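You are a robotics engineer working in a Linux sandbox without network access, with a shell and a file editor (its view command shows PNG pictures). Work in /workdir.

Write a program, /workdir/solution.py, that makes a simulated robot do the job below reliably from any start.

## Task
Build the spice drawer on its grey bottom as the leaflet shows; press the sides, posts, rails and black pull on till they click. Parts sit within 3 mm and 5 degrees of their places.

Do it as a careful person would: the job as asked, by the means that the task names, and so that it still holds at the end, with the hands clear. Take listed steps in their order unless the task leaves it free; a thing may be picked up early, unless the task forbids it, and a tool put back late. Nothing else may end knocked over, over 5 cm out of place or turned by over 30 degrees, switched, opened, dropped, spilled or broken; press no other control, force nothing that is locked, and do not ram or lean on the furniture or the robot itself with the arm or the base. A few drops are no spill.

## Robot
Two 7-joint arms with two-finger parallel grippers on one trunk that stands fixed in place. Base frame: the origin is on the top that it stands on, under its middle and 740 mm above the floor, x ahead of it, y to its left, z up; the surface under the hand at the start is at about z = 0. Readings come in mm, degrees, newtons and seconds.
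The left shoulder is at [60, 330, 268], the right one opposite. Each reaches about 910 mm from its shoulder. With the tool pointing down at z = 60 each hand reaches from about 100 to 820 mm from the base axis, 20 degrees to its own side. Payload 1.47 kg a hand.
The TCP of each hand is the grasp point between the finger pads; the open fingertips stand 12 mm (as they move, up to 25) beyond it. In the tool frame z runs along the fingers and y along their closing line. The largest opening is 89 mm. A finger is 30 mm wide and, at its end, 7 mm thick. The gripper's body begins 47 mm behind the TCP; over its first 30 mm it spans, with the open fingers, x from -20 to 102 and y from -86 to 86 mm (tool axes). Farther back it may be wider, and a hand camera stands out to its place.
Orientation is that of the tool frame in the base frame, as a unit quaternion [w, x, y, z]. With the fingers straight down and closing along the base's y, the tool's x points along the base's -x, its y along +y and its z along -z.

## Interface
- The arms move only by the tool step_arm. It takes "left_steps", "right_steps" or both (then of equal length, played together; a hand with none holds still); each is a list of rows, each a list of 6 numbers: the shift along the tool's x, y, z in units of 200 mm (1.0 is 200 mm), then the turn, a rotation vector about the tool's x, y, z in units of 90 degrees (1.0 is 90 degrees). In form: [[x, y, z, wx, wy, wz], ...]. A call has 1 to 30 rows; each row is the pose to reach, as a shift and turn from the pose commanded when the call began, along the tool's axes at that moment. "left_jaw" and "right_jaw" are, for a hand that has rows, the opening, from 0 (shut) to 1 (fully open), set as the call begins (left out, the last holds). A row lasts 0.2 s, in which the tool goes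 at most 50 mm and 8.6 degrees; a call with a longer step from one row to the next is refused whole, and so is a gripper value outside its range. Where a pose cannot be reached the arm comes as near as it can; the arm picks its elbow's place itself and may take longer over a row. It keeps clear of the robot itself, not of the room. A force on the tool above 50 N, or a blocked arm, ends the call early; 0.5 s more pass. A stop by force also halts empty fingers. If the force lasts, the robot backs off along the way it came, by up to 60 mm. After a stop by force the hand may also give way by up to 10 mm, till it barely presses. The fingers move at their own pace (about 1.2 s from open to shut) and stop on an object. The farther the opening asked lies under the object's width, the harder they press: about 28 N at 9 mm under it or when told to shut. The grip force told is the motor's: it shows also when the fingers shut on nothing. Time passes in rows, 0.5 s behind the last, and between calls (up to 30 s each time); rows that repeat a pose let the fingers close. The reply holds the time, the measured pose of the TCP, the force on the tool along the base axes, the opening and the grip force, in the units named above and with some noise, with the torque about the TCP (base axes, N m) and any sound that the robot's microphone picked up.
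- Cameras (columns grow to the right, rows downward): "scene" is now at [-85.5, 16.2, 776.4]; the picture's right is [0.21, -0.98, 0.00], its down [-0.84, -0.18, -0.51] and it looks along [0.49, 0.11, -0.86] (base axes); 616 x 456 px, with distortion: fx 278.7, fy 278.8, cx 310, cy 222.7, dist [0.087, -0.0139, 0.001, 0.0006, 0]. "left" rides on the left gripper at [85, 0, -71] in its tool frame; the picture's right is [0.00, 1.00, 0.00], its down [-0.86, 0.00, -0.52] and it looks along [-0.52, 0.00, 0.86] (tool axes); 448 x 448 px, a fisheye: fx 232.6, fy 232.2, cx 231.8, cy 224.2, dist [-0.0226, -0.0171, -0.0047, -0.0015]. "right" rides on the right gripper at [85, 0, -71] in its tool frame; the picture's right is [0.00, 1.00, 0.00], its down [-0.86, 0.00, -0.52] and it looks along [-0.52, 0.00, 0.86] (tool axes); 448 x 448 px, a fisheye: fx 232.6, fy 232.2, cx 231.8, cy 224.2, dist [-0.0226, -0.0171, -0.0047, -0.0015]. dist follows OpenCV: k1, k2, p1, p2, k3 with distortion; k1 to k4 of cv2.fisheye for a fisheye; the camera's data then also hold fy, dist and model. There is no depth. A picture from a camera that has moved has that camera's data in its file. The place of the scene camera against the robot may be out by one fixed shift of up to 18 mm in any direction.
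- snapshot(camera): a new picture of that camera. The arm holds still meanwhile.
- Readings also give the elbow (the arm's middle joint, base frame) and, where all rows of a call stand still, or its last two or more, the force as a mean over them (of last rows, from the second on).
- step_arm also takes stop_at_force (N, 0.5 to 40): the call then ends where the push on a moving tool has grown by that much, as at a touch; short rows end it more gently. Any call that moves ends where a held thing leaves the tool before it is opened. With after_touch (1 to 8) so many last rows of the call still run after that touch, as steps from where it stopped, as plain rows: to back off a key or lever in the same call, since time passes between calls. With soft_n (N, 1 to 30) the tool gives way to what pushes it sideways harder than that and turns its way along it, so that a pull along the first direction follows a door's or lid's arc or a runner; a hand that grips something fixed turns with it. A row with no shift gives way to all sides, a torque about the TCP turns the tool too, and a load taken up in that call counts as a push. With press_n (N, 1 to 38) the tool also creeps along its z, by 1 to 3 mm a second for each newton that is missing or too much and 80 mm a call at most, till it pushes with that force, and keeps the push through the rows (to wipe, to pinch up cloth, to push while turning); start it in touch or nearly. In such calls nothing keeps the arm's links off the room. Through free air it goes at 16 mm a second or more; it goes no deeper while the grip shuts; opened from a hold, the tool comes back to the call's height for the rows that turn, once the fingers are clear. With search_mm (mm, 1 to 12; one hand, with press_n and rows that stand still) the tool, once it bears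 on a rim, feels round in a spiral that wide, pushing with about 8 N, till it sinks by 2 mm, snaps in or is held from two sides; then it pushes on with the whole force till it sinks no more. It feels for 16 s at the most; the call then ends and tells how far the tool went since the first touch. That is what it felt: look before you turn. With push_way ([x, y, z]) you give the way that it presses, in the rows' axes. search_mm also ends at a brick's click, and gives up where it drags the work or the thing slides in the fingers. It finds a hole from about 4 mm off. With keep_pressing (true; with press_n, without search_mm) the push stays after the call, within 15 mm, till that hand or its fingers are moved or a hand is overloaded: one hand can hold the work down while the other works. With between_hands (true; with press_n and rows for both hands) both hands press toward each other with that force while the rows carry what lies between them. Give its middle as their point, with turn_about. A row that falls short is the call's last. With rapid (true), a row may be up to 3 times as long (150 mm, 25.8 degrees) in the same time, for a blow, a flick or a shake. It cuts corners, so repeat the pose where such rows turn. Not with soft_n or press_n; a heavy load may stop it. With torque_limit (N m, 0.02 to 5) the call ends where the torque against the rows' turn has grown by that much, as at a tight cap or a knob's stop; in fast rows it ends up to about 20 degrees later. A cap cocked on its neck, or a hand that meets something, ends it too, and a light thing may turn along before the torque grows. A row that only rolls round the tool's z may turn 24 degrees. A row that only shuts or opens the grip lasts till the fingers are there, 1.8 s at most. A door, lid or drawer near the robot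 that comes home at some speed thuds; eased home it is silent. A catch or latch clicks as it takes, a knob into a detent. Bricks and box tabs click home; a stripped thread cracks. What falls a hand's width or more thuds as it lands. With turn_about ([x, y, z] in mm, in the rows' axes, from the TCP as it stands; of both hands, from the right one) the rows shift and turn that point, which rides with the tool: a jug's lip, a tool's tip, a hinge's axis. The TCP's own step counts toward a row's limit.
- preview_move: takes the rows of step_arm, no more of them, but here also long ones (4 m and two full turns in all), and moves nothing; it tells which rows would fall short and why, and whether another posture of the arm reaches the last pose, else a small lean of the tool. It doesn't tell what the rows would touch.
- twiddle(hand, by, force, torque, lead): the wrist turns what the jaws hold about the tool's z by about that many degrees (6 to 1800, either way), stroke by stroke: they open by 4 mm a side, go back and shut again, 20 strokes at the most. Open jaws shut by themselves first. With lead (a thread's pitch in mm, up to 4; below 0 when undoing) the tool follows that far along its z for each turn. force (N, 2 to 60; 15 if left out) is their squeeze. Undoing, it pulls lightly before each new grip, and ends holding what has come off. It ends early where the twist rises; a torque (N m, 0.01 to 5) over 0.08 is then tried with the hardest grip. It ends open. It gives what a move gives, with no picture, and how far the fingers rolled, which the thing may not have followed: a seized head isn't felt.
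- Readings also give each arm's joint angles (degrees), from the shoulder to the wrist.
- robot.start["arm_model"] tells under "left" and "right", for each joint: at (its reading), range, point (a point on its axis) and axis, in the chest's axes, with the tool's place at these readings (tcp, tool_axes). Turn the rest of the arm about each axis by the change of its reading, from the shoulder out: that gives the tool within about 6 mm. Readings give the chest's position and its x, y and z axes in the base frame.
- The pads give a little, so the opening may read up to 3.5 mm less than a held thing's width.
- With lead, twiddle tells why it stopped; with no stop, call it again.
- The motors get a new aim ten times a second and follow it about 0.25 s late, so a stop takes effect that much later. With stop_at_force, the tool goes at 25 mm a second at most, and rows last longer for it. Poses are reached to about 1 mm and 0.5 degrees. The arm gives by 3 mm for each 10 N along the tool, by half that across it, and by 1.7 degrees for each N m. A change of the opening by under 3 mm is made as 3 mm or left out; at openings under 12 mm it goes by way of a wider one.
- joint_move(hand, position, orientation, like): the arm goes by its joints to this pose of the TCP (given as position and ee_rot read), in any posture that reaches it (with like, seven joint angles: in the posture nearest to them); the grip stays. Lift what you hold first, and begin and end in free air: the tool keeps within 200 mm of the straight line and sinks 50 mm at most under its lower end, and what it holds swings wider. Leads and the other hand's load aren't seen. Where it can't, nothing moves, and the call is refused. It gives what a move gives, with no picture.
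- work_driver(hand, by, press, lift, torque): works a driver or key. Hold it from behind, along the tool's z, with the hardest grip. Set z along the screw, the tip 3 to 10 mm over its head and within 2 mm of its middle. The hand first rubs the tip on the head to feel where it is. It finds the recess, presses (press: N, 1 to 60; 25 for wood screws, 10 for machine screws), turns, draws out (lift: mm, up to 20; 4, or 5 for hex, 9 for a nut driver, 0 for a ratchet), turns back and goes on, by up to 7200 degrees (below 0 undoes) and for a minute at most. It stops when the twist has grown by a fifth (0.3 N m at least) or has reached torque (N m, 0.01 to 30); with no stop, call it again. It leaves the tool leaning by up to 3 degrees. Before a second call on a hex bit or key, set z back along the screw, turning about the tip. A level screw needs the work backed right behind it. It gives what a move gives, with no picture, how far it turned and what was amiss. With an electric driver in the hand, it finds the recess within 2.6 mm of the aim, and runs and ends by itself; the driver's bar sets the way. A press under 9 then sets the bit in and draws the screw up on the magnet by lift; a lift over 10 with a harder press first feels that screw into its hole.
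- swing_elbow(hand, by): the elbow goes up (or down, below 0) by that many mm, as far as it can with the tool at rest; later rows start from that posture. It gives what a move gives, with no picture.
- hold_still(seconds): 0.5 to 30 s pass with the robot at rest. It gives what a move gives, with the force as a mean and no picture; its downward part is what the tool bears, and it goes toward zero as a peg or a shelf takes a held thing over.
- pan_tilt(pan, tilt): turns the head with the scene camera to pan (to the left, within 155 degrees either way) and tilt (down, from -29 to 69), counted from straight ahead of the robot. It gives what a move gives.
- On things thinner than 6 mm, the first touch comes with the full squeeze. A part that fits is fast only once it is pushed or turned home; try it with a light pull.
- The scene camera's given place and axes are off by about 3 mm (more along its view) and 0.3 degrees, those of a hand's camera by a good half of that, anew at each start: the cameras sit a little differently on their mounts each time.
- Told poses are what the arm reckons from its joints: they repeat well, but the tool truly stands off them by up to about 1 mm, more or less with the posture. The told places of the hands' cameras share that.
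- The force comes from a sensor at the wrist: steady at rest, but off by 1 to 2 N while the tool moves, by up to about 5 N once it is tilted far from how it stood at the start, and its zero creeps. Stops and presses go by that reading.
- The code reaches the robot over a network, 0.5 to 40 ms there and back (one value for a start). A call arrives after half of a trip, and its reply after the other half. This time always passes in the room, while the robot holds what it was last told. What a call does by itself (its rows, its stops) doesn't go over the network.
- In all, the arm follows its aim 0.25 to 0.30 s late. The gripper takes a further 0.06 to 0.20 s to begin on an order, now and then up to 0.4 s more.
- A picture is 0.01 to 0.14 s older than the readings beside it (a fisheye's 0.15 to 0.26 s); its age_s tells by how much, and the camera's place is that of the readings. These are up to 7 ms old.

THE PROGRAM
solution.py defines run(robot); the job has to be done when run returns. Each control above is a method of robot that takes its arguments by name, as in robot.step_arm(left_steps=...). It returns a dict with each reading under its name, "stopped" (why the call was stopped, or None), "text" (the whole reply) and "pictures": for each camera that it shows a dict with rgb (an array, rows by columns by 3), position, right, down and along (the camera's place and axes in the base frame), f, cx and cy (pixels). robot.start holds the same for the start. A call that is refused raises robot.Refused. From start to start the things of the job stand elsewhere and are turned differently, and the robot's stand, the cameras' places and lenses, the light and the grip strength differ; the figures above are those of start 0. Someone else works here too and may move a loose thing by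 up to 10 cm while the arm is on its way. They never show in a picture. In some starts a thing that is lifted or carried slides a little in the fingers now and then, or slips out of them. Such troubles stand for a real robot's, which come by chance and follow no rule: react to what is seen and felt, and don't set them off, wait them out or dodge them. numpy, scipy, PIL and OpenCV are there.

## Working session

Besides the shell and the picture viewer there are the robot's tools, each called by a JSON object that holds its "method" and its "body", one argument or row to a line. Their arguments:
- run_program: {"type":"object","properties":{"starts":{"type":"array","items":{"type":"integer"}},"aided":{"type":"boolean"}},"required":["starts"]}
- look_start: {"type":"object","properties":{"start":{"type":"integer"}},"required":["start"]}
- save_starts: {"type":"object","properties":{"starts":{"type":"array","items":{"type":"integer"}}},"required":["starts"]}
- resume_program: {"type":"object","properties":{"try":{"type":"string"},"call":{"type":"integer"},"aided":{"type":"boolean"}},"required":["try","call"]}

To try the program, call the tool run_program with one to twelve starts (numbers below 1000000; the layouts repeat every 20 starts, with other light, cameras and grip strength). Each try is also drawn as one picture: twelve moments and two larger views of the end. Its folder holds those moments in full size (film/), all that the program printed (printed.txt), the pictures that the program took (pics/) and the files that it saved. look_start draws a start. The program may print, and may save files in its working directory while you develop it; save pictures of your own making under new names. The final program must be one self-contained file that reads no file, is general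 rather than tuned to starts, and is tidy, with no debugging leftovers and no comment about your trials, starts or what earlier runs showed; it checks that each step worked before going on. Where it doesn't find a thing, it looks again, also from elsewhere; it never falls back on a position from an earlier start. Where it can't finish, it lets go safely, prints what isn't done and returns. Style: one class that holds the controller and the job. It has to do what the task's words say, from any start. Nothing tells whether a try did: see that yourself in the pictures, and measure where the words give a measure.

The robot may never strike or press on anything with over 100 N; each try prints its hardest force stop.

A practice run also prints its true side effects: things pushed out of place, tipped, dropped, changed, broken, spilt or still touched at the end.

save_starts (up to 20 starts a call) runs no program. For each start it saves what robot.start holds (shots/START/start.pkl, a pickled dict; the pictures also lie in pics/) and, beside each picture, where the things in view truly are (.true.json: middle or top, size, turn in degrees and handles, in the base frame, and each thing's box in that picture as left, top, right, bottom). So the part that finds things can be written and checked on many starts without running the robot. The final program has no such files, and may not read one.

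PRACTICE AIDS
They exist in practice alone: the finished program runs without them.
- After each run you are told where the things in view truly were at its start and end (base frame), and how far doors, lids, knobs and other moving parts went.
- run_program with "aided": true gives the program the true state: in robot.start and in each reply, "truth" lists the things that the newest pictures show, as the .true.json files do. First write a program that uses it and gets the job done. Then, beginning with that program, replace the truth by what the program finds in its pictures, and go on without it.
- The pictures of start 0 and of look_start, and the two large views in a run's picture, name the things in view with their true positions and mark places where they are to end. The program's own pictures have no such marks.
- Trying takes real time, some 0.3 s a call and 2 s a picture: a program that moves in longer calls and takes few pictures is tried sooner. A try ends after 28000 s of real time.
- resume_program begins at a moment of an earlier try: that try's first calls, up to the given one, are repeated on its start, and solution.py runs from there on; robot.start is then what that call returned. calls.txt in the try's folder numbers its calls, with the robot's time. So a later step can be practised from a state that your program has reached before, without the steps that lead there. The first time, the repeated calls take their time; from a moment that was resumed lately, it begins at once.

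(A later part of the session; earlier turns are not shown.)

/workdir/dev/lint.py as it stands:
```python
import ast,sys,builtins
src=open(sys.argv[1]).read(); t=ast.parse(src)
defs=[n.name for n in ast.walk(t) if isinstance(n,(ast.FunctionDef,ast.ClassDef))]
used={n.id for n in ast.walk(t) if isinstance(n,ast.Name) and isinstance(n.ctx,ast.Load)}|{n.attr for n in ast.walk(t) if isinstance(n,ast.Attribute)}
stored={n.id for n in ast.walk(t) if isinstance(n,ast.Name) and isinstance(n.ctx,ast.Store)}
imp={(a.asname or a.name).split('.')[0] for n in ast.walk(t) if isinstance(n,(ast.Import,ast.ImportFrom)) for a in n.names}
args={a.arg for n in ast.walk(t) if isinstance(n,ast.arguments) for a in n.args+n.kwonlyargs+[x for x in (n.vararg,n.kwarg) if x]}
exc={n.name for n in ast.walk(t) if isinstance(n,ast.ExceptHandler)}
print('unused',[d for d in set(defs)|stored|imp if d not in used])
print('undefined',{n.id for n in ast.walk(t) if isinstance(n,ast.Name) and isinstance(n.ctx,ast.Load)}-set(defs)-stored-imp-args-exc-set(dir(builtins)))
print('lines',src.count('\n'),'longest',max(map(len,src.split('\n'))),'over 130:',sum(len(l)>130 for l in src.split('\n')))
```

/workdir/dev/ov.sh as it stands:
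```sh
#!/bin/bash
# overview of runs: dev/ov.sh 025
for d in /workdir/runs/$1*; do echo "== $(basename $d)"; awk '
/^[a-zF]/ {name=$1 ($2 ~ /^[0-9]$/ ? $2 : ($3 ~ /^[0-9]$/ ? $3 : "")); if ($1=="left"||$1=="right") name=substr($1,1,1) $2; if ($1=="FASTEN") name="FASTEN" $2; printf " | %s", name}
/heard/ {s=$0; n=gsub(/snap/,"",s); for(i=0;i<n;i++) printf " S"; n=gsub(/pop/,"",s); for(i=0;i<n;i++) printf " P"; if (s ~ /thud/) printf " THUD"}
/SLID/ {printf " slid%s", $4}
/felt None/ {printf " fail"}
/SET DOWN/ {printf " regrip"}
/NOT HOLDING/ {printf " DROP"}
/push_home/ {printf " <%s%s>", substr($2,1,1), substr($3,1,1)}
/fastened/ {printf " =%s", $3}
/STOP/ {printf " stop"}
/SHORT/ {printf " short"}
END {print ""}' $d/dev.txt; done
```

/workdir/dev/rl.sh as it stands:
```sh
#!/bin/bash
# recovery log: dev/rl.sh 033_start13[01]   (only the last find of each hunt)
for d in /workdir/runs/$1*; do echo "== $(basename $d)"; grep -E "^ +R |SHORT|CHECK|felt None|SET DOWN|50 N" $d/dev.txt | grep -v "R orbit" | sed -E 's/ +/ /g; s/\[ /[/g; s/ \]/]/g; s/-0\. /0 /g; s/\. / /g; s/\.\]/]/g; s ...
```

{"method": "run_program", "body": {
  "starts": [89,93,94,95,97,192,202,208,90,91,96,99],
  "aided": true
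}}

```text
start 89: the program ran to its end; ended at 752 s after 707 calls; force stops 0; side effects: none; picture: runs/046_start89/film.png
truly, at the start (base frame, mm): drawer back middle [305.0, -182.0, 43.0], turned 0.0 degrees; oak drawer front middle [305.0, 599.0, 71.0], turned 180.0 degrees; oak divider middle [305.0, 402.0, 38.0], turned 0.0 degrees; oak divider middle [305.0, 442.0, 38.0], turned 0.0 degrees; oak divider middle [305.0, 482.0, 38.0], turned 0.0 degrees; walnut divider middle [305.0, -62.0, 38.0], turned 0.0 degrees; walnut divider middle [305.0, -102.0, 38.0], turned 0.0 degrees; walnut divider middle [305.0, -142.0, 38.0], turned 0.0 degrees; left drawer side middle [305.0, 360.0, 50.0], turned -90.0 degrees; right drawer side middle [305.0, -20.0, 50.0], turned -90.0 degrees; rail post middle [395.0, 535.0, 39.0], turned -90.0 degrees; rail post middle [440.0, 535.0, 39.0], turned -90.0 degrees; rail post middle [355.0, -235.0, 39.0], turned -90.0 degrees; rail post middle [410.0, -235.0, 39.0], turned -90.0 degrees; gallery rail middle [255.0, 533.0, 34.0], turned -90.0 degrees; gallery rail middle [255.0, -282.0, 34.0], turned -90.0 degrees
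truly, at the end (base frame, mm): drawer back middle [441.0, 170.0, 59.0], turned -90.0 degrees; oak drawer front middle [192.0, 171.0, 74.0], turned -90.0 degrees; oak divider middle [323.0, 112.0, 54.0], turned 0.0 degrees; oak divider middle [323.0, 170.0, 54.0], turned 0.0 degrees; oak divider middle [323.0, 229.0, 54.0], turned 0.0 degrees; walnut divider middle [379.0, 171.0, 54.0], turned -90.0 degrees; walnut divider middle [322.0, 170.0, 54.0], turned -90.0 degrees; walnut divider middle [266.0, 170.0, 54.0], turned -90.0 degrees; left drawer side middle [323.0, 294.0, 54.0], turned -90.0 degrees; right drawer side middle [323.0, 46.0, 54.0], turned -90.0 degrees; rail post middle [408.0, 294.0, 99.0], turned -90.0 degrees; rail post middle [238.0, 46.0, 99.0], turned -90.0 degrees; rail post middle [408.0, 46.0, 99.0], turned -90.0 degrees; gallery rail middle [323.0, 294.0, 118.0], turned -90.0 degrees; gallery rail middle [323.0, 46.0, 118.0], turned -90.0 degrees; edge pull middle [176.0, 171.0, 119.0], turned -90.0 degrees
The drawer is built.

start 93: the program ran to its end; ended at 971 s after 875 calls; force stops 0; side effects: none; picture: runs/046_start93/film.png
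truly, at the start (base frame, mm): drawer back middle [305.0, -332.0, 43.0], turned 0.0 degrees; oak drawer front middle [305.0, 449.0, 71.0], turned 180.0 degrees; oak divider middle [305.0, 252.0, 38.0], turned 0.0 degrees; oak divider middle [305.0, 292.0, 38.0], turned 0.0 degrees; oak divider middle [305.0, 332.0, 38.0], turned 0.0 degrees; walnut divider middle [305.0, -212.0, 38.0], turned 0.0 degrees; walnut divider middle [305.0, -252.0, 38.0], turned 0.0 degrees; walnut divider middle [305.0, -292.0, 38.0], turned 0.0 degrees; left drawer side middle [305.0, 210.0, 50.0], turned -90.0 degrees; right drawer side middle [305.0, -170.0, 50.0], turned -90.0 degrees; rail post middle [395.0, 385.0, 39.0], turned -90.0 degrees; rail post middle [440.0, 385.0, 39.0], turned -90.0 degrees; rail post middle [355.0, -385.0, 39.0], turned -90.0 degrees; rail post middle [410.0, -385.0, 39.0], turned -90.0 degrees; gallery rail middle [255.0, 383.0, 34.0], turned -90.0 degrees; gallery rail middle [255.0, -432.0, 34.0], turned -90.0 degrees
truly, at the end (base frame, mm): drawer back middle [441.0, 19.0, 59.0], turned -90.0 degrees; oak drawer front middle [192.0, 20.0, 74.0], turned -90.0 degrees; oak divider middle [323.0, -38.0, 54.0], turned 0.0 degrees; oak divider middle [323.0, 20.0, 54.0], turned 0.0 degrees; oak divider middle [323.0, 79.0, 54.0], turned 0.0 degrees; walnut divider middle [379.0, 20.0, 54.0], turned -90.0 degrees; walnut divider middle [323.0, 20.0, 54.0], turned -90.0 degrees; walnut divider middle [267.0, 20.0, 54.0], turned -90.0 degrees; left drawer side middle [324.0, 144.0, 54.0], turned -90.0 degrees; right drawer side middle [323.0, -104.0, 54.0], turned -90.0 degrees; rail post middle [239.0, 144.0, 99.0], turned -90.0 degrees; rail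 post middle [409.0, 144.0, 99.0], turned -90.0 degrees; rail post middle [238.0, -104.0, 99.0], turned -106.0 degrees; rail post middle [408.0, -104.0, 99.0], turned -90.0 degrees; gallery rail middle [324.0, 144.0, 118.0], turned -90.0 degrees; gallery rail middle [323.0, -104.0, 118.0], turned -90.0 degrees
The drawer is built.

start 94: the program ran to its end; ended at 710 s after 634 calls; force stops 0; side effects: none; picture: runs/046_start94/film.png
truly, at the start (base frame, mm): drawer back middle [305.0, -182.0, 43.0], turned 0.0 degrees; oak drawer front middle [305.0, 599.0, 71.0], turned 180.0 degrees; oak divider middle [305.0, 402.0, 38.0], turned 0.0 degrees; oak divider middle [305.0, 442.0, 38.0], turned 0.0 degrees; oak divider middle [305.0, 482.0, 38.0], turned 0.0 degrees; walnut divider middle [305.0, -62.0, 38.0], turned 0.0 degrees; walnut divider middle [305.0, -102.0, 38.0], turned 0.0 degrees; walnut divider middle [305.0, -142.0, 38.0], turned 0.0 degrees; left drawer side middle [305.0, 360.0, 50.0], turned -90.0 degrees; right drawer side middle [305.0, -20.0, 50.0], turned -90.0 degrees; rail post middle [395.0, 535.0, 39.0], turned -90.0 degrees; rail post middle [440.0, 535.0, 39.0], turned -90.0 degrees; rail post middle [355.0, -235.0, 39.0], turned -90.0 degrees; rail post middle [410.0, -235.0, 39.0], turned -90.0 degrees; gallery rail middle [255.0, 533.0, 34.0], turned -90.0 degrees; gallery rail middle [255.0, -282.0, 34.0], turned -90.0 degrees
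truly, at the end (base frame, mm): drawer back middle [441.0, 170.0, 59.0], turned -90.0 degrees; oak drawer front middle [192.0, 170.0, 74.0], turned -90.0 degrees; oak divider middle [322.0, 111.0, 54.0], turned 0.0 degrees; oak divider middle [322.0, 170.0, 54.0], turned 0.0 degrees; oak divider middle [322.0, 228.0, 54.0], turned 0.0 degrees; walnut divider middle [379.0, 170.0, 54.0], turned -90.0 degrees; walnut divider middle [322.0, 170.0, 54.0], turned -90.0 degrees; walnut divider middle [266.0, 170.0, 54.0], turned -90.0 degrees; left drawer side middle [323.0, 294.0, 54.0], turned -90.0 degrees; right drawer side middle [323.0, 46.0, 54.0], turned -90.0 degrees; rail post middle [408.0, 294.0, 99.0], turned -90.0 degrees; rail post middle [238.0, 46.0, 99.0], turned -90.0 degrees; rail post middle [408.0, 46.0, 99.0], turned -90.0 degrees; gallery rail middle [323.0, 294.0, 118.0], turned -90.0 degrees; gallery rail middle [323.0, 46.0, 118.0], turned -90.0 degrees; edge pull middle [176.0, 170.0, 119.0], turned -90.0 degrees
The drawer is built.

start 95: the program ran to its end; ended at 745 s after 682 calls; force stops 0; side effects: none; picture: runs/046_start95/film.png
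truly, at the start (base frame, mm): drawer back middle [305.0, -182.0, 43.0], turned 0.0 degrees; oak drawer front middle [305.0, 599.0, 71.0], turned 180.0 degrees; oak divider middle [305.0, 402.0, 38.0], turned 0.0 degrees; oak divider middle [305.0, 442.0, 38.0], turned 0.0 degrees; oak divider middle [305.0, 482.0, 38.0], turned 0.0 degrees; walnut divider middle [305.0, -62.0, 38.0], turned 0.0 degrees; walnut divider middle [305.0, -102.0, 38.0], turned 0.0 degrees; walnut divider middle [305.0, -142.0, 38.0], turned 0.0 degrees; left drawer side middle [305.0, 360.0, 50.0], turned -90.0 degrees; right drawer side middle [305.0, -20.0, 50.0], turned -90.0 degrees; rail post middle [395.0, 535.0, 39.0], turned -90.0 degrees; rail post middle [440.0, 535.0, 39.0], turned -90.0 degrees; rail post middle [355.0, -235.0, 39.0], turned -90.0 degrees; rail post middle [410.0, -235.0, 39.0], turned -90.0 degrees; gallery rail middle [255.0, 533.0, 34.0], turned -90.0 degrees; gallery rail middle [255.0, -282.0, 34.0], turned -90.0 degrees
truly, at the end (base frame, mm): drawer back middle [441.0, 169.0, 59.0], turned -90.0 degrees; oak drawer front middle [192.0, 171.0, 74.0], turned -90.0 degrees; oak divider middle [323.0, 111.0, 54.0], turned 0.0 degrees; oak divider middle [323.0, 170.0, 54.0], turned 0.0 degrees; oak divider middle [323.0, 228.0, 54.0], turned 0.0 degrees; walnut divider middle [379.0, 170.0, 54.0], turned -90.0 degrees; walnut divider middle [323.0, 170.0, 54.0], turned -90.0 degrees; walnut divider middle [267.0, 170.0, 54.0], turned -90.0 degrees; left drawer side middle [324.0, 294.0, 54.0], turned -90.0 degrees; right drawer side middle [323.0, 46.0, 54.0], turned -90.0 degrees; rail post middle [409.0, 294.0, 99.0], turned -90.0 degrees;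 rail post middle [238.0, 46.0, 99.0], turned -90.0 degrees; rail post middle [408.0, 46.0, 99.0], turned -90.0 degrees; gallery rail middle [324.0, 294.0, 118.0], turned -90.0 degrees; gallery rail middle [323.0, 46.0, 118.0], turned -90.0 degrees; edge pull middle [176.0, 171.0, 119.0], turned -90.0 degrees
The drawer is built.

start 97: the program ran to its end; ended at 900 s after 760 calls; force stops 0; side effects: none; picture: runs/046_start97/film.png
truly, at the start (base frame, mm): drawer back middle [305.0, -282.0, 43.0], turned 0.0 degrees; oak drawer front middle [305.0, 499.0, 71.0], turned -180.0 degrees; oak divider middle [305.0, 302.0, 38.0], turned 0.0 degrees; oak divider middle [305.0, 342.0, 38.0], turned 0.0 degrees; oak divider middle [305.0, 382.0, 38.0], turned 0.0 degrees; walnut divider middle [305.0, -162.0, 38.0], turned 0.0 degrees; walnut divider middle [305.0, -202.0, 38.0], turned 0.0 degrees; walnut divider middle [305.0, -242.0, 38.0], turned 0.0 degrees; left drawer side middle [305.0, 260.0, 50.0], turned -90.0 degrees; right drawer side middle [305.0, -120.0, 50.0], turned -90.0 degrees; rail post middle [395.0, 435.0, 39.0], turned -90.0 degrees; rail post middle [440.0, 435.0, 39.0], turned -90.0 degrees; rail post middle [355.0, -335.0, 39.0], turned -90.0 degrees; rail post middle [410.0, -335.0, 39.0], turned -90.0 degrees; gallery rail middle [255.0, 433.0, 34.0], turned -90.0 degrees; gallery rail middle [255.0, -382.0, 34.0], turned -90.0 degrees
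truly, at the end (base frame, mm): drawer back middle [441.0, 70.0, 59.0], turned -90.0 degrees; oak drawer front middle [192.0, 71.0, 74.0], turned -90.0 degrees; oak divider middle [322.0, 12.0, 54.0], turned 0.0 degrees; oak divider middle [322.0, 70.0, 54.0], turned 0.0 degrees; oak divider middle [322.0, 129.0, 54.0], turned 0.0 degrees; walnut divider middle [379.0, 70.0, 54.0], turned -90.0 degrees; walnut divider middle [322.0, 70.0, 54.0], turned -90.0 degrees; walnut divider middle [266.0, 71.0, 54.0], turned -90.0 degrees; left drawer side middle [323.0, 194.0, 54.0], turned -90.0 degrees; right drawer side middle [323.0, -54.0, 54.0], turned -90.0 degrees; rail post middle [238.0, 194.0, 99.0], turned -90.0 degrees; rail post middle [408.0, 194.0, 99.0], turned -89.0 degrees; rail post middle [238.0, -54.0, 99.0], turned -90.0 degrees; rail post middle [408.0, -54.0, 99.0], turned -90.0 degrees; gallery rail middle [323.0, 194.0, 118.0], turned -90.0 degrees; gallery rail middle [323.0, -54.0, 118.0], turned -90.0 degrees
The drawer is built.

start 192: the program ran to its end; ended at 713 s after 657 calls; force stops 0; side effects: none; picture: runs/046_start192/film.png
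truly, at the start (base frame, mm): drawer back middle [305.0, -132.0, 43.0], turned 0.0 degrees; oak drawer front middle [305.0, 649.0, 71.0], turned 180.0 degrees; oak divider middle [305.0, 452.0, 38.0], turned 0.0 degrees; oak divider middle [305.0, 492.0, 38.0], turned 0.0 degrees; oak divider middle [305.0, 532.0, 38.0], turned 0.0 degrees; walnut divider middle [305.0, -12.0, 38.0], turned 0.0 degrees; walnut divider middle [305.0, -52.0, 38.0], turned 0.0 degrees; walnut divider middle [305.0, -92.0, 38.0], turned 0.0 degrees; left drawer side middle [305.0, 410.0, 50.0], turned -90.0 degrees; right drawer side middle [305.0, 30.0, 50.0], turned -90.0 degrees; rail post middle [395.0, 585.0, 39.0], turned -90.0 degrees; rail post middle [440.0, 585.0, 39.0], turned -90.0 degrees; rail post middle [355.0, -185.0, 39.0], turned -90.0 degrees; rail post middle [410.0, -185.0, 39.0], turned -90.0 degrees; gallery rail middle [255.0, 583.0, 34.0], turned -90.0 degrees; gallery rail middle [255.0, -232.0, 34.0], turned -90.0 degrees
truly, at the end (base frame, mm): drawer back middle [441.0, 220.0, 59.0], turned -90.0 degrees; oak drawer front middle [192.0, 221.0, 74.0], turned -90.0 degrees; oak divider middle [323.0, 162.0, 54.0], turned 0.0 degrees; oak divider middle [323.0, 220.0, 54.0], turned 0.0 degrees; oak divider middle [323.0, 279.0, 54.0], turned 0.0 degrees; walnut divider middle [379.0, 220.0, 54.0], turned -90.0 degrees; walnut divider middle [322.0, 220.0, 54.0], turned -90.0 degrees; walnut divider middle [266.0, 220.0, 54.0], turned -90.0 degrees; left drawer side middle [323.0, 344.0, 54.0], turned -90.0 degrees; right drawer side middle [323.0, 96.0, 54.0], turned -90.0 degrees; rail post middle [408.0, 344.0, 99.0], turned -90.0 degrees; rail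 post middle [238.0, 96.0, 99.0], turned -90.0 degrees; rail post middle [408.0, 96.0, 99.0], turned -79.0 degrees; gallery rail middle [323.0, 344.0, 118.0], turned -90.0 degrees; gallery rail middle [323.0, 96.0, 118.0], turned -90.0 degrees; edge pull middle [176.0, 221.0, 119.0], turned -90.0 degrees
The drawer is built.

start 202: the program ran to its end; ended at 809 s after 739 calls; force stops 0; side effects: none; picture: runs/046_start202/film.png
truly, at the start (base frame, mm): drawer back middle [305.0, -182.0, 43.0], turned 0.0 degrees; oak drawer front middle [305.0, 599.0, 71.0], turned -180.0 degrees; oak divider middle [305.0, 402.0, 38.0], turned 0.0 degrees; oak divider middle [305.0, 442.0, 38.0], turned 0.0 degrees; oak divider middle [305.0, 482.0, 38.0], turned 0.0 degrees; walnut divider middle [305.0, -62.0, 38.0], turned 0.0 degrees; walnut divider middle [305.0, -102.0, 38.0], turned 0.0 degrees; walnut divider middle [305.0, -142.0, 38.0], turned 0.0 degrees; left drawer side middle [305.0, 360.0, 50.0], turned -90.0 degrees; right drawer side middle [305.0, -20.0, 50.0], turned -90.0 degrees; rail post middle [395.0, 535.0, 39.0], turned -90.0 degrees; rail post middle [440.0, 535.0, 39.0], turned -90.0 degrees; rail post middle [355.0, -235.0, 39.0], turned -90.0 degrees; rail post middle [410.0, -235.0, 39.0], turned -90.0 degrees; gallery rail middle [255.0, 533.0, 34.0], turned -90.0 degrees; gallery rail middle [255.0, -282.0, 34.0], turned -90.0 degrees
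truly, at the end (base frame, mm): drawer back middle [442.0, 170.0, 59.0], turned -90.0 degrees; oak drawer front middle [192.0, 171.0, 74.0], turned -90.0 degrees; oak divider middle [323.0, 112.0, 54.0], turned 0.0 degrees; oak divider middle [323.0, 170.0, 54.0], turned 0.0 degrees; oak divider middle [323.0, 229.0, 54.0], turned 0.0 degrees; walnut divider middle [380.0, 170.0, 54.0], turned -90.0 degrees; walnut divider middle [324.0, 170.0, 54.0], turned -90.0 degrees; walnut divider middle [267.0, 171.0, 54.0], turned -90.0 degrees; left drawer side middle [324.0, 294.0, 54.0], turned -90.0 degrees; right drawer side middle [323.0, 46.0, 54.0], turned -90.0 degrees; rail post middle [409.0, 294.0, 99.0], turned -90.0 degrees; rail post middle [238.0, 46.0, 99.0], turned -89.0 degrees; rail post middle [408.0, 46.0, 99.0], turned -91.0 degrees; gallery rail middle [324.0, 294.0, 118.0], turned -90.0 degrees; gallery rail middle [323.0, 46.0, 118.0], turned -90.0 degrees; edge pull middle [176.0, 171.0, 119.0], turned -90.0 degrees
The drawer is built.

start 208: the program ran to its end; ended at 1022 s after 812 calls; force stops 0; side effects: none; picture: runs/046_start208/film.png
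truly, at the start (base frame, mm): drawer back middle [305.0, -182.0, 43.0], turned 0.0 degrees; oak drawer front middle [305.0, 599.0, 71.0], turned 180.0 degrees; oak divider middle [305.0, 402.0, 38.0], turned 0.0 degrees; oak divider middle [305.0, 442.0, 38.0], turned 0.0 degrees; oak divider middle [305.0, 482.0, 38.0], turned 0.0 degrees; walnut divider middle [305.0, -62.0, 38.0], turned 0.0 degrees; walnut divider middle [305.0, -102.0, 38.0], turned 0.0 degrees; walnut divider middle [305.0, -142.0, 38.0], turned 0.0 degrees; left drawer side middle [305.0, 360.0, 50.0], turned -90.0 degrees; right drawer side middle [305.0, -20.0, 50.0], turned -90.0 degrees; rail post middle [395.0, 535.0, 39.0], turned -90.0 degrees; rail post middle [440.0, 535.0, 39.0], turned -90.0 degrees; rail post middle [355.0, -235.0, 39.0], turned -90.0 degrees; rail post middle [410.0, -235.0, 39.0], turned -90.0 degrees; gallery rail middle [255.0, 533.0, 34.0], turned -90.0 degrees; gallery rail middle [255.0, -282.0, 34.0], turned -90.0 degrees
truly, at the end (base frame, mm): drawer back middle [442.0, 170.0, 59.0], turned -90.0 degrees; oak drawer front middle [192.0, 170.0, 74.0], turned -90.0 degrees; oak divider middle [323.0, 111.0, 54.0], turned 0.0 degrees; oak divider middle [323.0, 170.0, 54.0], turned 0.0 degrees; oak divider middle [323.0, 228.0, 54.0], turned 0.0 degrees; walnut divider middle [379.0, 170.0, 54.0], turned -90.0 degrees; walnut divider middle [323.0, 169.0, 54.0], turned -90.0 degrees; walnut divider middle [267.0, 170.0, 54.0], turned -90.0 degrees; left drawer side middle [323.0, 294.0, 54.0], turned -90.0 degrees; right drawer side middle [323.0, 46.0, 54.0], turned -90.0 degrees; rail post middle [408.0, 294.0, 99.0], turned -90.0 degrees;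 rail post middle [238.0, 46.0, 99.0], turned -90.0 degrees; rail post middle [408.0, 46.0, 99.0], turned -90.0 degrees; gallery rail middle [323.0, 294.0, 118.0], turned -90.0 degrees; gallery rail middle [323.0, 46.0, 118.0], turned -90.0 degrees; edge pull middle [176.0, 170.0, 119.0], turned -90.0 degrees
The drawer is built.

start 90: the program ran to its end; ended at 767 s after 689 calls; force stops 0; side effects: none; picture: runs/046_start90/film.png
truly, at the start (base frame, mm): drawer back middle [355.0, -232.0, 43.0], turned 0.0 degrees; oak drawer front middle [355.0, 549.0, 71.0], turned 180.0 degrees; oak divider middle [355.0, 352.0, 38.0], turned 0.0 degrees; oak divider middle [355.0, 392.0, 38.0], turned 0.0 degrees; oak divider middle [355.0, 432.0, 38.0], turned 0.0 degrees; walnut divider middle [355.0, -112.0, 38.0], turned 0.0 degrees; walnut divider middle [355.0, -152.0, 38.0], turned 0.0 degrees; walnut divider middle [355.0, -192.0, 38.0], turned 0.0 degrees; left drawer side middle [355.0, 310.0, 50.0], turned -90.0 degrees; right drawer side middle [355.0, -70.0, 50.0], turned -90.0 degrees; rail post middle [445.0, 485.0, 39.0], turned -90.0 degrees; rail post middle [490.0, 485.0, 39.0], turned -90.0 degrees; rail post middle [405.0, -285.0, 39.0], turned -90.0 degrees; rail post middle [460.0, -285.0, 39.0], turned -90.0 degrees; gallery rail middle [305.0, 483.0, 34.0], turned -90.0 degrees; gallery rail middle [305.0, -332.0, 34.0], turned -90.0 degrees
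truly, at the end (base frame, mm): drawer back middle [491.0, 120.0, 59.0], turned -90.0 degrees; oak drawer front middle [242.0, 120.0, 74.0], turned -90.0 degrees; oak divider middle [372.0, 62.0, 54.0], turned 0.0 degrees; oak divider middle [372.0, 120.0, 54.0], turned 0.0 degrees; oak divider middle [373.0, 179.0, 54.0], turned 0.0 degrees; walnut divider middle [429.0, 121.0, 54.0], turned -90.0 degrees; walnut divider middle [372.0, 120.0, 54.0], turned -90.0 degrees; walnut divider middle [316.0, 120.0, 54.0], turned -90.0 degrees; left drawer side middle [373.0, 244.0, 54.0], turned -90.0 degrees; right drawer side middle [373.0, -4.0, 54.0], turned -90.0 degrees; rail post middle [458.0, 244.0, 99.0], turned -90.0 degrees; rail post middle [288.0, -4.0, 99.0], turned -90.0 degrees; rail post middle [458.0, -4.0, 99.0], turned -90.0 degrees; gallery rail middle [373.0, 244.0, 118.0], turned -90.0 degrees; gallery rail middle [373.0, -4.0, 118.0], turned -90.0 degrees; edge pull middle [226.0, 120.0, 119.0], turned -90.0 degrees
The drawer is built.

start 91: the program ran to its end; ended at 701 s after 655 calls; force stops 0; side effects: none; picture: runs/046_start91/film.png
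truly, at the start (base frame, mm): drawer back middle [355.0, -282.0, 43.0], turned 0.0 degrees; oak drawer front middle [355.0, 499.0, 71.0], turned 180.0 degrees; oak divider middle [355.0, 302.0, 38.0], turned 0.0 degrees; oak divider middle [355.0, 342.0, 38.0], turned 0.0 degrees; oak divider middle [355.0, 382.0, 38.0], turned 0.0 degrees; walnut divider middle [355.0, -162.0, 38.0], turned 0.0 degrees; walnut divider middle [355.0, -202.0, 38.0], turned 0.0 degrees; walnut divider middle [355.0, -242.0, 38.0], turned 0.0 degrees; left drawer side middle [355.0, 260.0, 50.0], turned -90.0 degrees; right drawer side middle [355.0, -120.0, 50.0], turned -90.0 degrees; rail post middle [445.0, 435.0, 39.0], turned -90.0 degrees; rail post middle [490.0, 435.0, 39.0], turned -90.0 degrees; rail post middle [405.0, -335.0, 39.0], turned -90.0 degrees; rail post middle [460.0, -335.0, 39.0], turned -90.0 degrees; gallery rail middle [305.0, 433.0, 34.0], turned -90.0 degrees; gallery rail middle [305.0, -382.0, 34.0], turned -90.0 degrees
truly, at the end (base frame, mm): drawer back middle [491.0, 69.0, 59.0], turned -90.0 degrees; oak drawer front middle [242.0, 70.0, 74.0], turned -90.0 degrees; oak divider middle [373.0, 11.0, 54.0], turned 0.0 degrees; oak divider middle [373.0, 69.0, 54.0], turned 0.0 degrees; oak divider middle [373.0, 128.0, 54.0], turned 0.0 degrees; walnut divider middle [429.0, 69.0, 54.0], turned -90.0 degrees; walnut divider middle [373.0, 69.0, 54.0], turned -90.0 degrees; walnut divider middle [317.0, 69.0, 54.0], turned -90.0 degrees; left drawer side middle [373.0, 194.0, 54.0], turned -90.0 degrees; right drawer side middle [373.0, -54.0, 54.0], turned -90.0 degrees; rail post middle [288.0, 194.0, 99.0], turned -90.0 degrees; rail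 post middle [458.0, 193.0, 99.0], turned -90.0 degrees; rail post middle [288.0, -54.0, 99.0], turned -90.0 degrees; rail post middle [458.0, -55.0, 99.0], turned -90.0 degrees; gallery rail middle [373.0, 194.0, 118.0], turned -90.0 degrees; gallery rail middle [373.0, -54.0, 118.0], turned -90.0 degrees
The drawer is built.

start 96: the program ran to its end; ended at 1451 s after 1097 calls; force stops 0; side effects: none; picture: runs/046_start96/film.png
truly, at the start (base frame, mm): drawer back middle [355.0, -232.0, 43.0], turned 0.0 degrees; oak drawer front middle [355.0, 549.0, 71.0], turned 180.0 degrees; oak divider middle [355.0, 352.0, 38.0], turned 0.0 degrees; oak divider middle [355.0, 392.0, 38.0], turned 0.0 degrees; oak divider middle [355.0, 432.0, 38.0], turned 0.0 degrees; walnut divider middle [355.0, -112.0, 38.0], turned 0.0 degrees; walnut divider middle [355.0, -152.0, 38.0], turned 0.0 degrees; walnut divider middle [355.0, -192.0, 38.0], turned 0.0 degrees; left drawer side middle [355.0, 310.0, 50.0], turned -90.0 degrees; right drawer side middle [355.0, -70.0, 50.0], turned -90.0 degrees; rail post middle [445.0, 485.0, 39.0], turned -90.0 degrees; rail post middle [490.0, 485.0, 39.0], turned -90.0 degrees; rail post middle [405.0, -285.0, 39.0], turned -90.0 degrees; rail post middle [460.0, -285.0, 39.0], turned -90.0 degrees; gallery rail middle [305.0, 483.0, 34.0], turned -90.0 degrees; gallery rail middle [305.0, -332.0, 34.0], turned -90.0 degrees
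truly, at the end (base frame, mm): drawer back middle [491.0, 120.0, 59.0], turned -90.0 degrees; oak drawer front middle [242.0, 121.0, 74.0], turned -90.0 degrees; oak divider middle [373.0, 62.0, 54.0], turned 0.0 degrees; oak divider middle [373.0, 121.0, 54.0], turned 0.0 degrees; oak divider middle [373.0, 179.0, 54.0], turned 180.0 degrees; walnut divider middle [430.0, 121.0, 54.0], turned -90.0 degrees; walnut divider middle [373.0, 121.0, 54.0], turned -90.0 degrees; walnut divider middle [317.0, 120.0, 54.0], turned -90.0 degrees; left drawer side middle [373.0, 244.0, 54.0], turned -90.0 degrees; right drawer side middle [373.0, -4.0, 54.0], turned -90.0 degrees; rail post middle [458.0, 244.0, 99.0], turned -88.0 degrees; rail post middle [288.0, -4.0, 99.0], turned -90.0 degrees; rail post middle [458.0, -4.0, 99.0], turned -90.0 degrees; gallery rail middle [373.0, 244.0, 118.0], turned -90.0 degrees; gallery rail middle [373.0, -4.0, 118.0], turned -90.0 degrees; edge pull middle [226.0, 121.0, 119.0], turned -90.0 degrees
The drawer is built.

start 99: the program ran to its end; ended at 969 s after 812 calls; force stops 0; side effects: none; picture: runs/046_start99/film.png
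truly, at the start (base frame, mm): drawer back middle [355.0, -332.0, 43.0], turned 0.0 degrees; oak drawer front middle [355.0, 449.0, 71.0], turned -180.0 degrees; oak divider middle [355.0, 252.0, 38.0], turned 0.0 degrees; oak divider middle [355.0, 292.0, 38.0], turned 0.0 degrees; oak divider middle [355.0, 332.0, 38.0], turned 0.0 degrees; walnut divider middle [355.0, -212.0, 38.0], turned 0.0 degrees; walnut divider middle [355.0, -252.0, 38.0], turned 0.0 degrees; walnut divider middle [355.0, -292.0, 38.0], turned 0.0 degrees; left drawer side middle [355.0, 210.0, 50.0], turned -90.0 degrees; right drawer side middle [355.0, -170.0, 50.0], turned -90.0 degrees; rail post middle [445.0, 385.0, 39.0], turned -90.0 degrees; rail post middle [490.0, 385.0, 39.0], turned -90.0 degrees; rail post middle [405.0, -385.0, 39.0], turned -90.0 degrees; rail post middle [460.0, -385.0, 39.0], turned -90.0 degrees; gallery rail middle [305.0, 383.0, 34.0], turned -90.0 degrees; gallery rail middle [305.0, -432.0, 34.0], turned -90.0 degrees
truly, at the end (base frame, mm): drawer back middle [492.0, 20.0, 59.0], turned -90.0 degrees; oak drawer front middle [243.0, 20.0, 74.0], turned -90.0 degrees; oak divider middle [373.0, -39.0, 54.0], turned 0.0 degrees; oak divider middle [373.0, 20.0, 54.0], turned 0.0 degrees; oak divider middle [373.0, 78.0, 54.0], turned 0.0 degrees; walnut divider middle [430.0, 20.0, 54.0], turned -90.0 degrees; walnut divider middle [373.0, 20.0, 54.0], turned -90.0 degrees; walnut divider middle [317.0, 20.0, 54.0], turned -90.0 degrees; left drawer side middle [373.0, 144.0, 54.0], turned -90.0 degrees; right drawer side middle [373.0, -104.0, 54.0], turned -90.0 degrees; rail post middle [288.0, 144.0, 99.0], turned -90.0 degrees; rail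 post middle [458.0, 144.0, 99.0], turned -90.0 degrees; rail post middle [288.0, -104.0, 99.0], turned -77.0 degrees; rail post middle [458.0, -104.0, 99.0], turned -90.0 degrees; gallery rail middle [373.0, 144.0, 118.0], turned -90.0 degrees; gallery rail middle [373.0, -104.0, 118.0], turned -90.0 degrees
The drawer is built.
```

```bash
cd /workdir && cp dev/sol.py dev/sol_v12.py && bash dev/ov.sh 046 | sed -E 's/ \| (lside|rside|back|oak[123]|walnut[123]|post[1234]|lrail|rrail|pull|front) ?/ \1 /g'; bash dev/rl.sh 046 | grep -v '^==.*$' ; grep -c ROCKED runs/046*/dev.txt | grep -v ':0'
```

```text
== 046_start192
 lside S P S rside slid16.7 S | FASTEN2 =2 back P S P S front P S oak1 | oak2 oak3 | walnut1 walnut2 | walnut3 P post1 P S S post2 P S post3 S post4 S | FASTEN4 <ls> S <rs> S =6 lrail <lr> S rrail <rr> S pull <p(> P P S | FASTEN7 <ls> S <rs> S =9
== 046_start202
 lside S rside S | FASTEN2 =2 back P S P S P P S front P oak1 | oak2 oak3 | walnut1 walnut2 | walnut3 post1 S P S P S post2 S post3 S P S post4 S | FASTEN4 <ls> S <rs> S =6 lrail <lr> S rrail <rr> S pull slid5.7 P P <p(> S | FASTEN7 <ls> S <rs> S =9
== 046_start208
 lside <ls> S rside S | FASTEN2 =2 back P S front slid4.0 P S P S oak1 | oak2 slid16.7 oak3 | walnut1 slid3.1 walnut2 P S walnut3 P post1 S P S post2 S post3 S post4 S | FASTEN5 <ls> <rs> S =6 lrail <lr> S rrail stop DROP DROP stop regrip stop | FASTEN7 =7 <rr> S pull <p(> S P | FASTEN8 <ls> <rs> S =9
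== 046_start89
 lside S rside S | FASTEN2 =2 back P S front P S P S P S oak1 | oak2 oak3 fail walnut1 P S P walnut2 | walnut3 post1 S post2 S post3 S post4 S | FASTEN5 <ls> S P S =6 lrail <lr> S rrail <rr> S pull P <p(> <p(> S | FASTEN8 <ls> S P S =9
== 046_start90
 lside S rside S | FASTEN2 =2 back P S P S P S front P S oak1 | oak2 oak3 | walnut1 P walnut2 | walnut3 post1 S post2 S P post3 S post4 S | FASTEN4 <ls> S <rs> S =6 lrail <lr> S rrail <rr> S pull P <p(> <p(> S | FASTEN8 <ls> P S P S <rs> S =9
== 046_start91
 lside S rside S | FASTEN2 =2 back P S slid16.4 P S front slid3.7 P oak1 | oak2 oak3 | walnut1 walnut2 | walnut3 post1 S post2 S post3 P S S post4 S | FASTEN5 <ls> <rs> S =6 lrail <lr> S rrail <rr> S pull <p(> S | FASTEN9 =9
== 046_start93
 lside <ls> S rside S P S | FASTEN2 =2 back P S slid4.1 P S P front P stop fail regrip stop | FASTEN0 <ls> S <rs> S =2 P oak1 | oak2 fail oak3 fail walnut1 | walnut2 slid2.3 walnut3 | post1 P S post2 S post3 S post4 S | FASTEN4 <ls> S <rs> S =6 lrail <lr> S rrail <rr> S pull P <p(> S | FASTEN8 <ls> S =9
== 046_start94
 lside S rside S | FASTEN2 =2 back P S front P P S P S P oak1 | oak2 oak3 | walnut1 walnut2 | walnut3 post1 S post2 S post3 S post4 S | FASTEN4 <ls> S <rs> S =6 lrail S rrail <rr> S pull <p(> S | FASTEN9 =9
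== 046_start95
 lside S rside S | FASTEN2 =2 back P S P S front P S P oak1 | oak2 oak3 | walnut1 walnut2 | walnut3 post1 S post2 P S post3 S post4 S | FASTEN4 <ls> S P S <rs> S =6 lrail S rrail <rr> S pull P P <p(> S | FASTEN7 <ls> S <rs> S =9
== 046_start96
 lside slid7.0 <ls> S rside S P S | FASTEN2 =2 back P S front P P S P stop fail regrip slid5.7 stop | FASTEN0 <ls> S <rs> S =2 P oak1 | oak2 oak3 stop DROP DROP regrip slid4.6 stop | FASTEN1 <ls> S =2 P walnut1 | walnut2 walnut3 slid2.8 post1 P S post2 S post3 THUD stop DROP DROP stop stop regrip stop | FASTEN2 <ls> S P S <rs> S =4 S post4 S | FASTEN6 =6 lrail <lr> S rrail <rr> S pull P P <p(> S | FASTEN7 <ls> S <rs> S =9
== 046_start97
 lside S rside S | FASTEN2 =2 back P S P S front P S P P stop fail regrip stop | FASTEN0 <ls> S <rs> S =2 P oak1 | oak2 oak3 | walnut1 P walnut2 | walnut3 post1 S post2 S post3 S post4 S | FASTEN4 <ls> S <rs> S =6 lrail S rrail <rr> S pull P <p(> S P | FASTEN7 <ls> S P S <rs> S =9
== 046_start99
 lside S rside <rs> S | FASTEN2 =2 back P S front P S slid6.9 P S oak1 | oak2 oak3 | walnut1 stop DROP DROP regrip slid12.5 stop | FASTEN2 =2 walnut2 P walnut3 | post1 S post2 S S post3 S post4 P S | FASTEN5 <ls> S =6 lrail <lr> S rrail <rr> S pull <p(> S | FASTEN9 =9
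 retrieve right rail #575
 found [-62 -429 -11 -102 -1 0] 0.53 e[0.6 -1.3 -1.5] tilt 0 (3) | drag #596 [13 -5 -0] c12.5 tilt 9
 found [-49 -430 -8 -81 0 0] 0.60 e[0.6 0.7 0.6] tilt 0 (3) | grasp #622 c7.7 w 13 open 32 depth 9 lean 0 tilt 9  | snatch True 12.0 short 0.2 | hang True #634 12.7 | in hand [-1 -0.3 -1.1 175 0.1 0.2] 0.52 | take_over True #651 12.0  | SET DOWN #653
 found [-17 -252 3 0 0 0] 0.61 e[0.6 -0.4 -0.5] tilt 0 (3) | retrieved False 235 s
 | felt None
 | felt None | SET DOWN #172
 retrieve front #200
 found [-19 438 39 0 0 0] 0.61 e[-1 9.6 -0.6] tilt 0 (3) | retrieved False 39 s | felt None | felt None
 | felt None | SET DOWN #165
 retrieve front #215
 found [-17 437 40 0 0 -0] 0.57 e[-1.8 9.2 -0.2] tilt 0 (3) | retrieved False 40 s
 retrieve oak divider 3 #378
 found [-18 288 -1 90 0 -1] 0.65 e[-1.5 0.4 0.2] tilt 90 (3) | grasp #399 c0.8 w 45 open 66 depth 18 lean 0 tilt 1  | snatch True 44.8 short -0.1 | hang True #411 6.1 | in hand [0.5 -2.9 3.4 -9.1 0.7 -179.6] 0.41 | take_over True #428 6.1 reversed | SET DOWN #430
 found [-21 311 7 -1 0 -0] 0.47 e[-1 -0.4 -0.3] tilt 0 (6) | retrieved False 246 s
 retrieve post 3 #751
 found [31 284 -9 -110 -1 -119] 0.50 e[-1.2 0.4 2.5] tilt 90 (3) | grasp #772 c5.0 w 10 open 30 depth 7 lean 0 tilt 1  | snatch False 30.1 short 0.3
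 found [17 260 -11 -137 -1 -119] 0.49 e[-0.5 0.3 0.5] tilt 90 (6) | grasp #820 c6.6 w 10 open 32 depth 6 lean 0 tilt 1  | snatch True 9.6 short 0.4 | hang True #832 9.6 | SET DOWN #834 | retrieved False 192 s
 | felt None | SET DOWN #152
 retrieve front #171
 found [-17 438 40 0 0 0] 0.64 e[1.1 7.7 0.3] tilt 0 (3) | retrieved False 42 s
 retrieve walnut divider 1 #283
 found [8 -200 -1 -90 0 -3] 0.48 e[-1.3 -0.3 -0] tilt 90 (3) | grasp #304 c5.8 w 45 open 63 depth 11 lean 0 tilt 7  | snatch True 44.8 short 0.1 | hang True #316 5.9 | in hand [0.7 0.4 0.8 -1.8 -0.1 0.3] 0.52 | take_over True #333 5.9  | SET DOWN #335
 found [-14 -232 7 0 0 0] 0.48 e[-0.9 0.4 -0.2] tilt 0 (3) | retrieved False 171 s
```

```bash
cd /workdir; ls; ls runs | tail -15; diff dev/sol.py dev/sol_v12.py && echo same; wc dev/sol.py; python dev/lint.py dev/sol.py
```

```text
data
dev
pics
runs
shots
solution.py
start0
v
045_start189
045_start190
045_start191
046_start192
046_start202
046_start208
046_start89
046_start90
046_start91
046_start93
046_start94
046_start95
046_start96
046_start97
046_start99
same
 1502 10589 79577 dev/sol.py
unused ['__init__', '_']
undefined set()
lines 1502 longest 130 over 130: 0
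```

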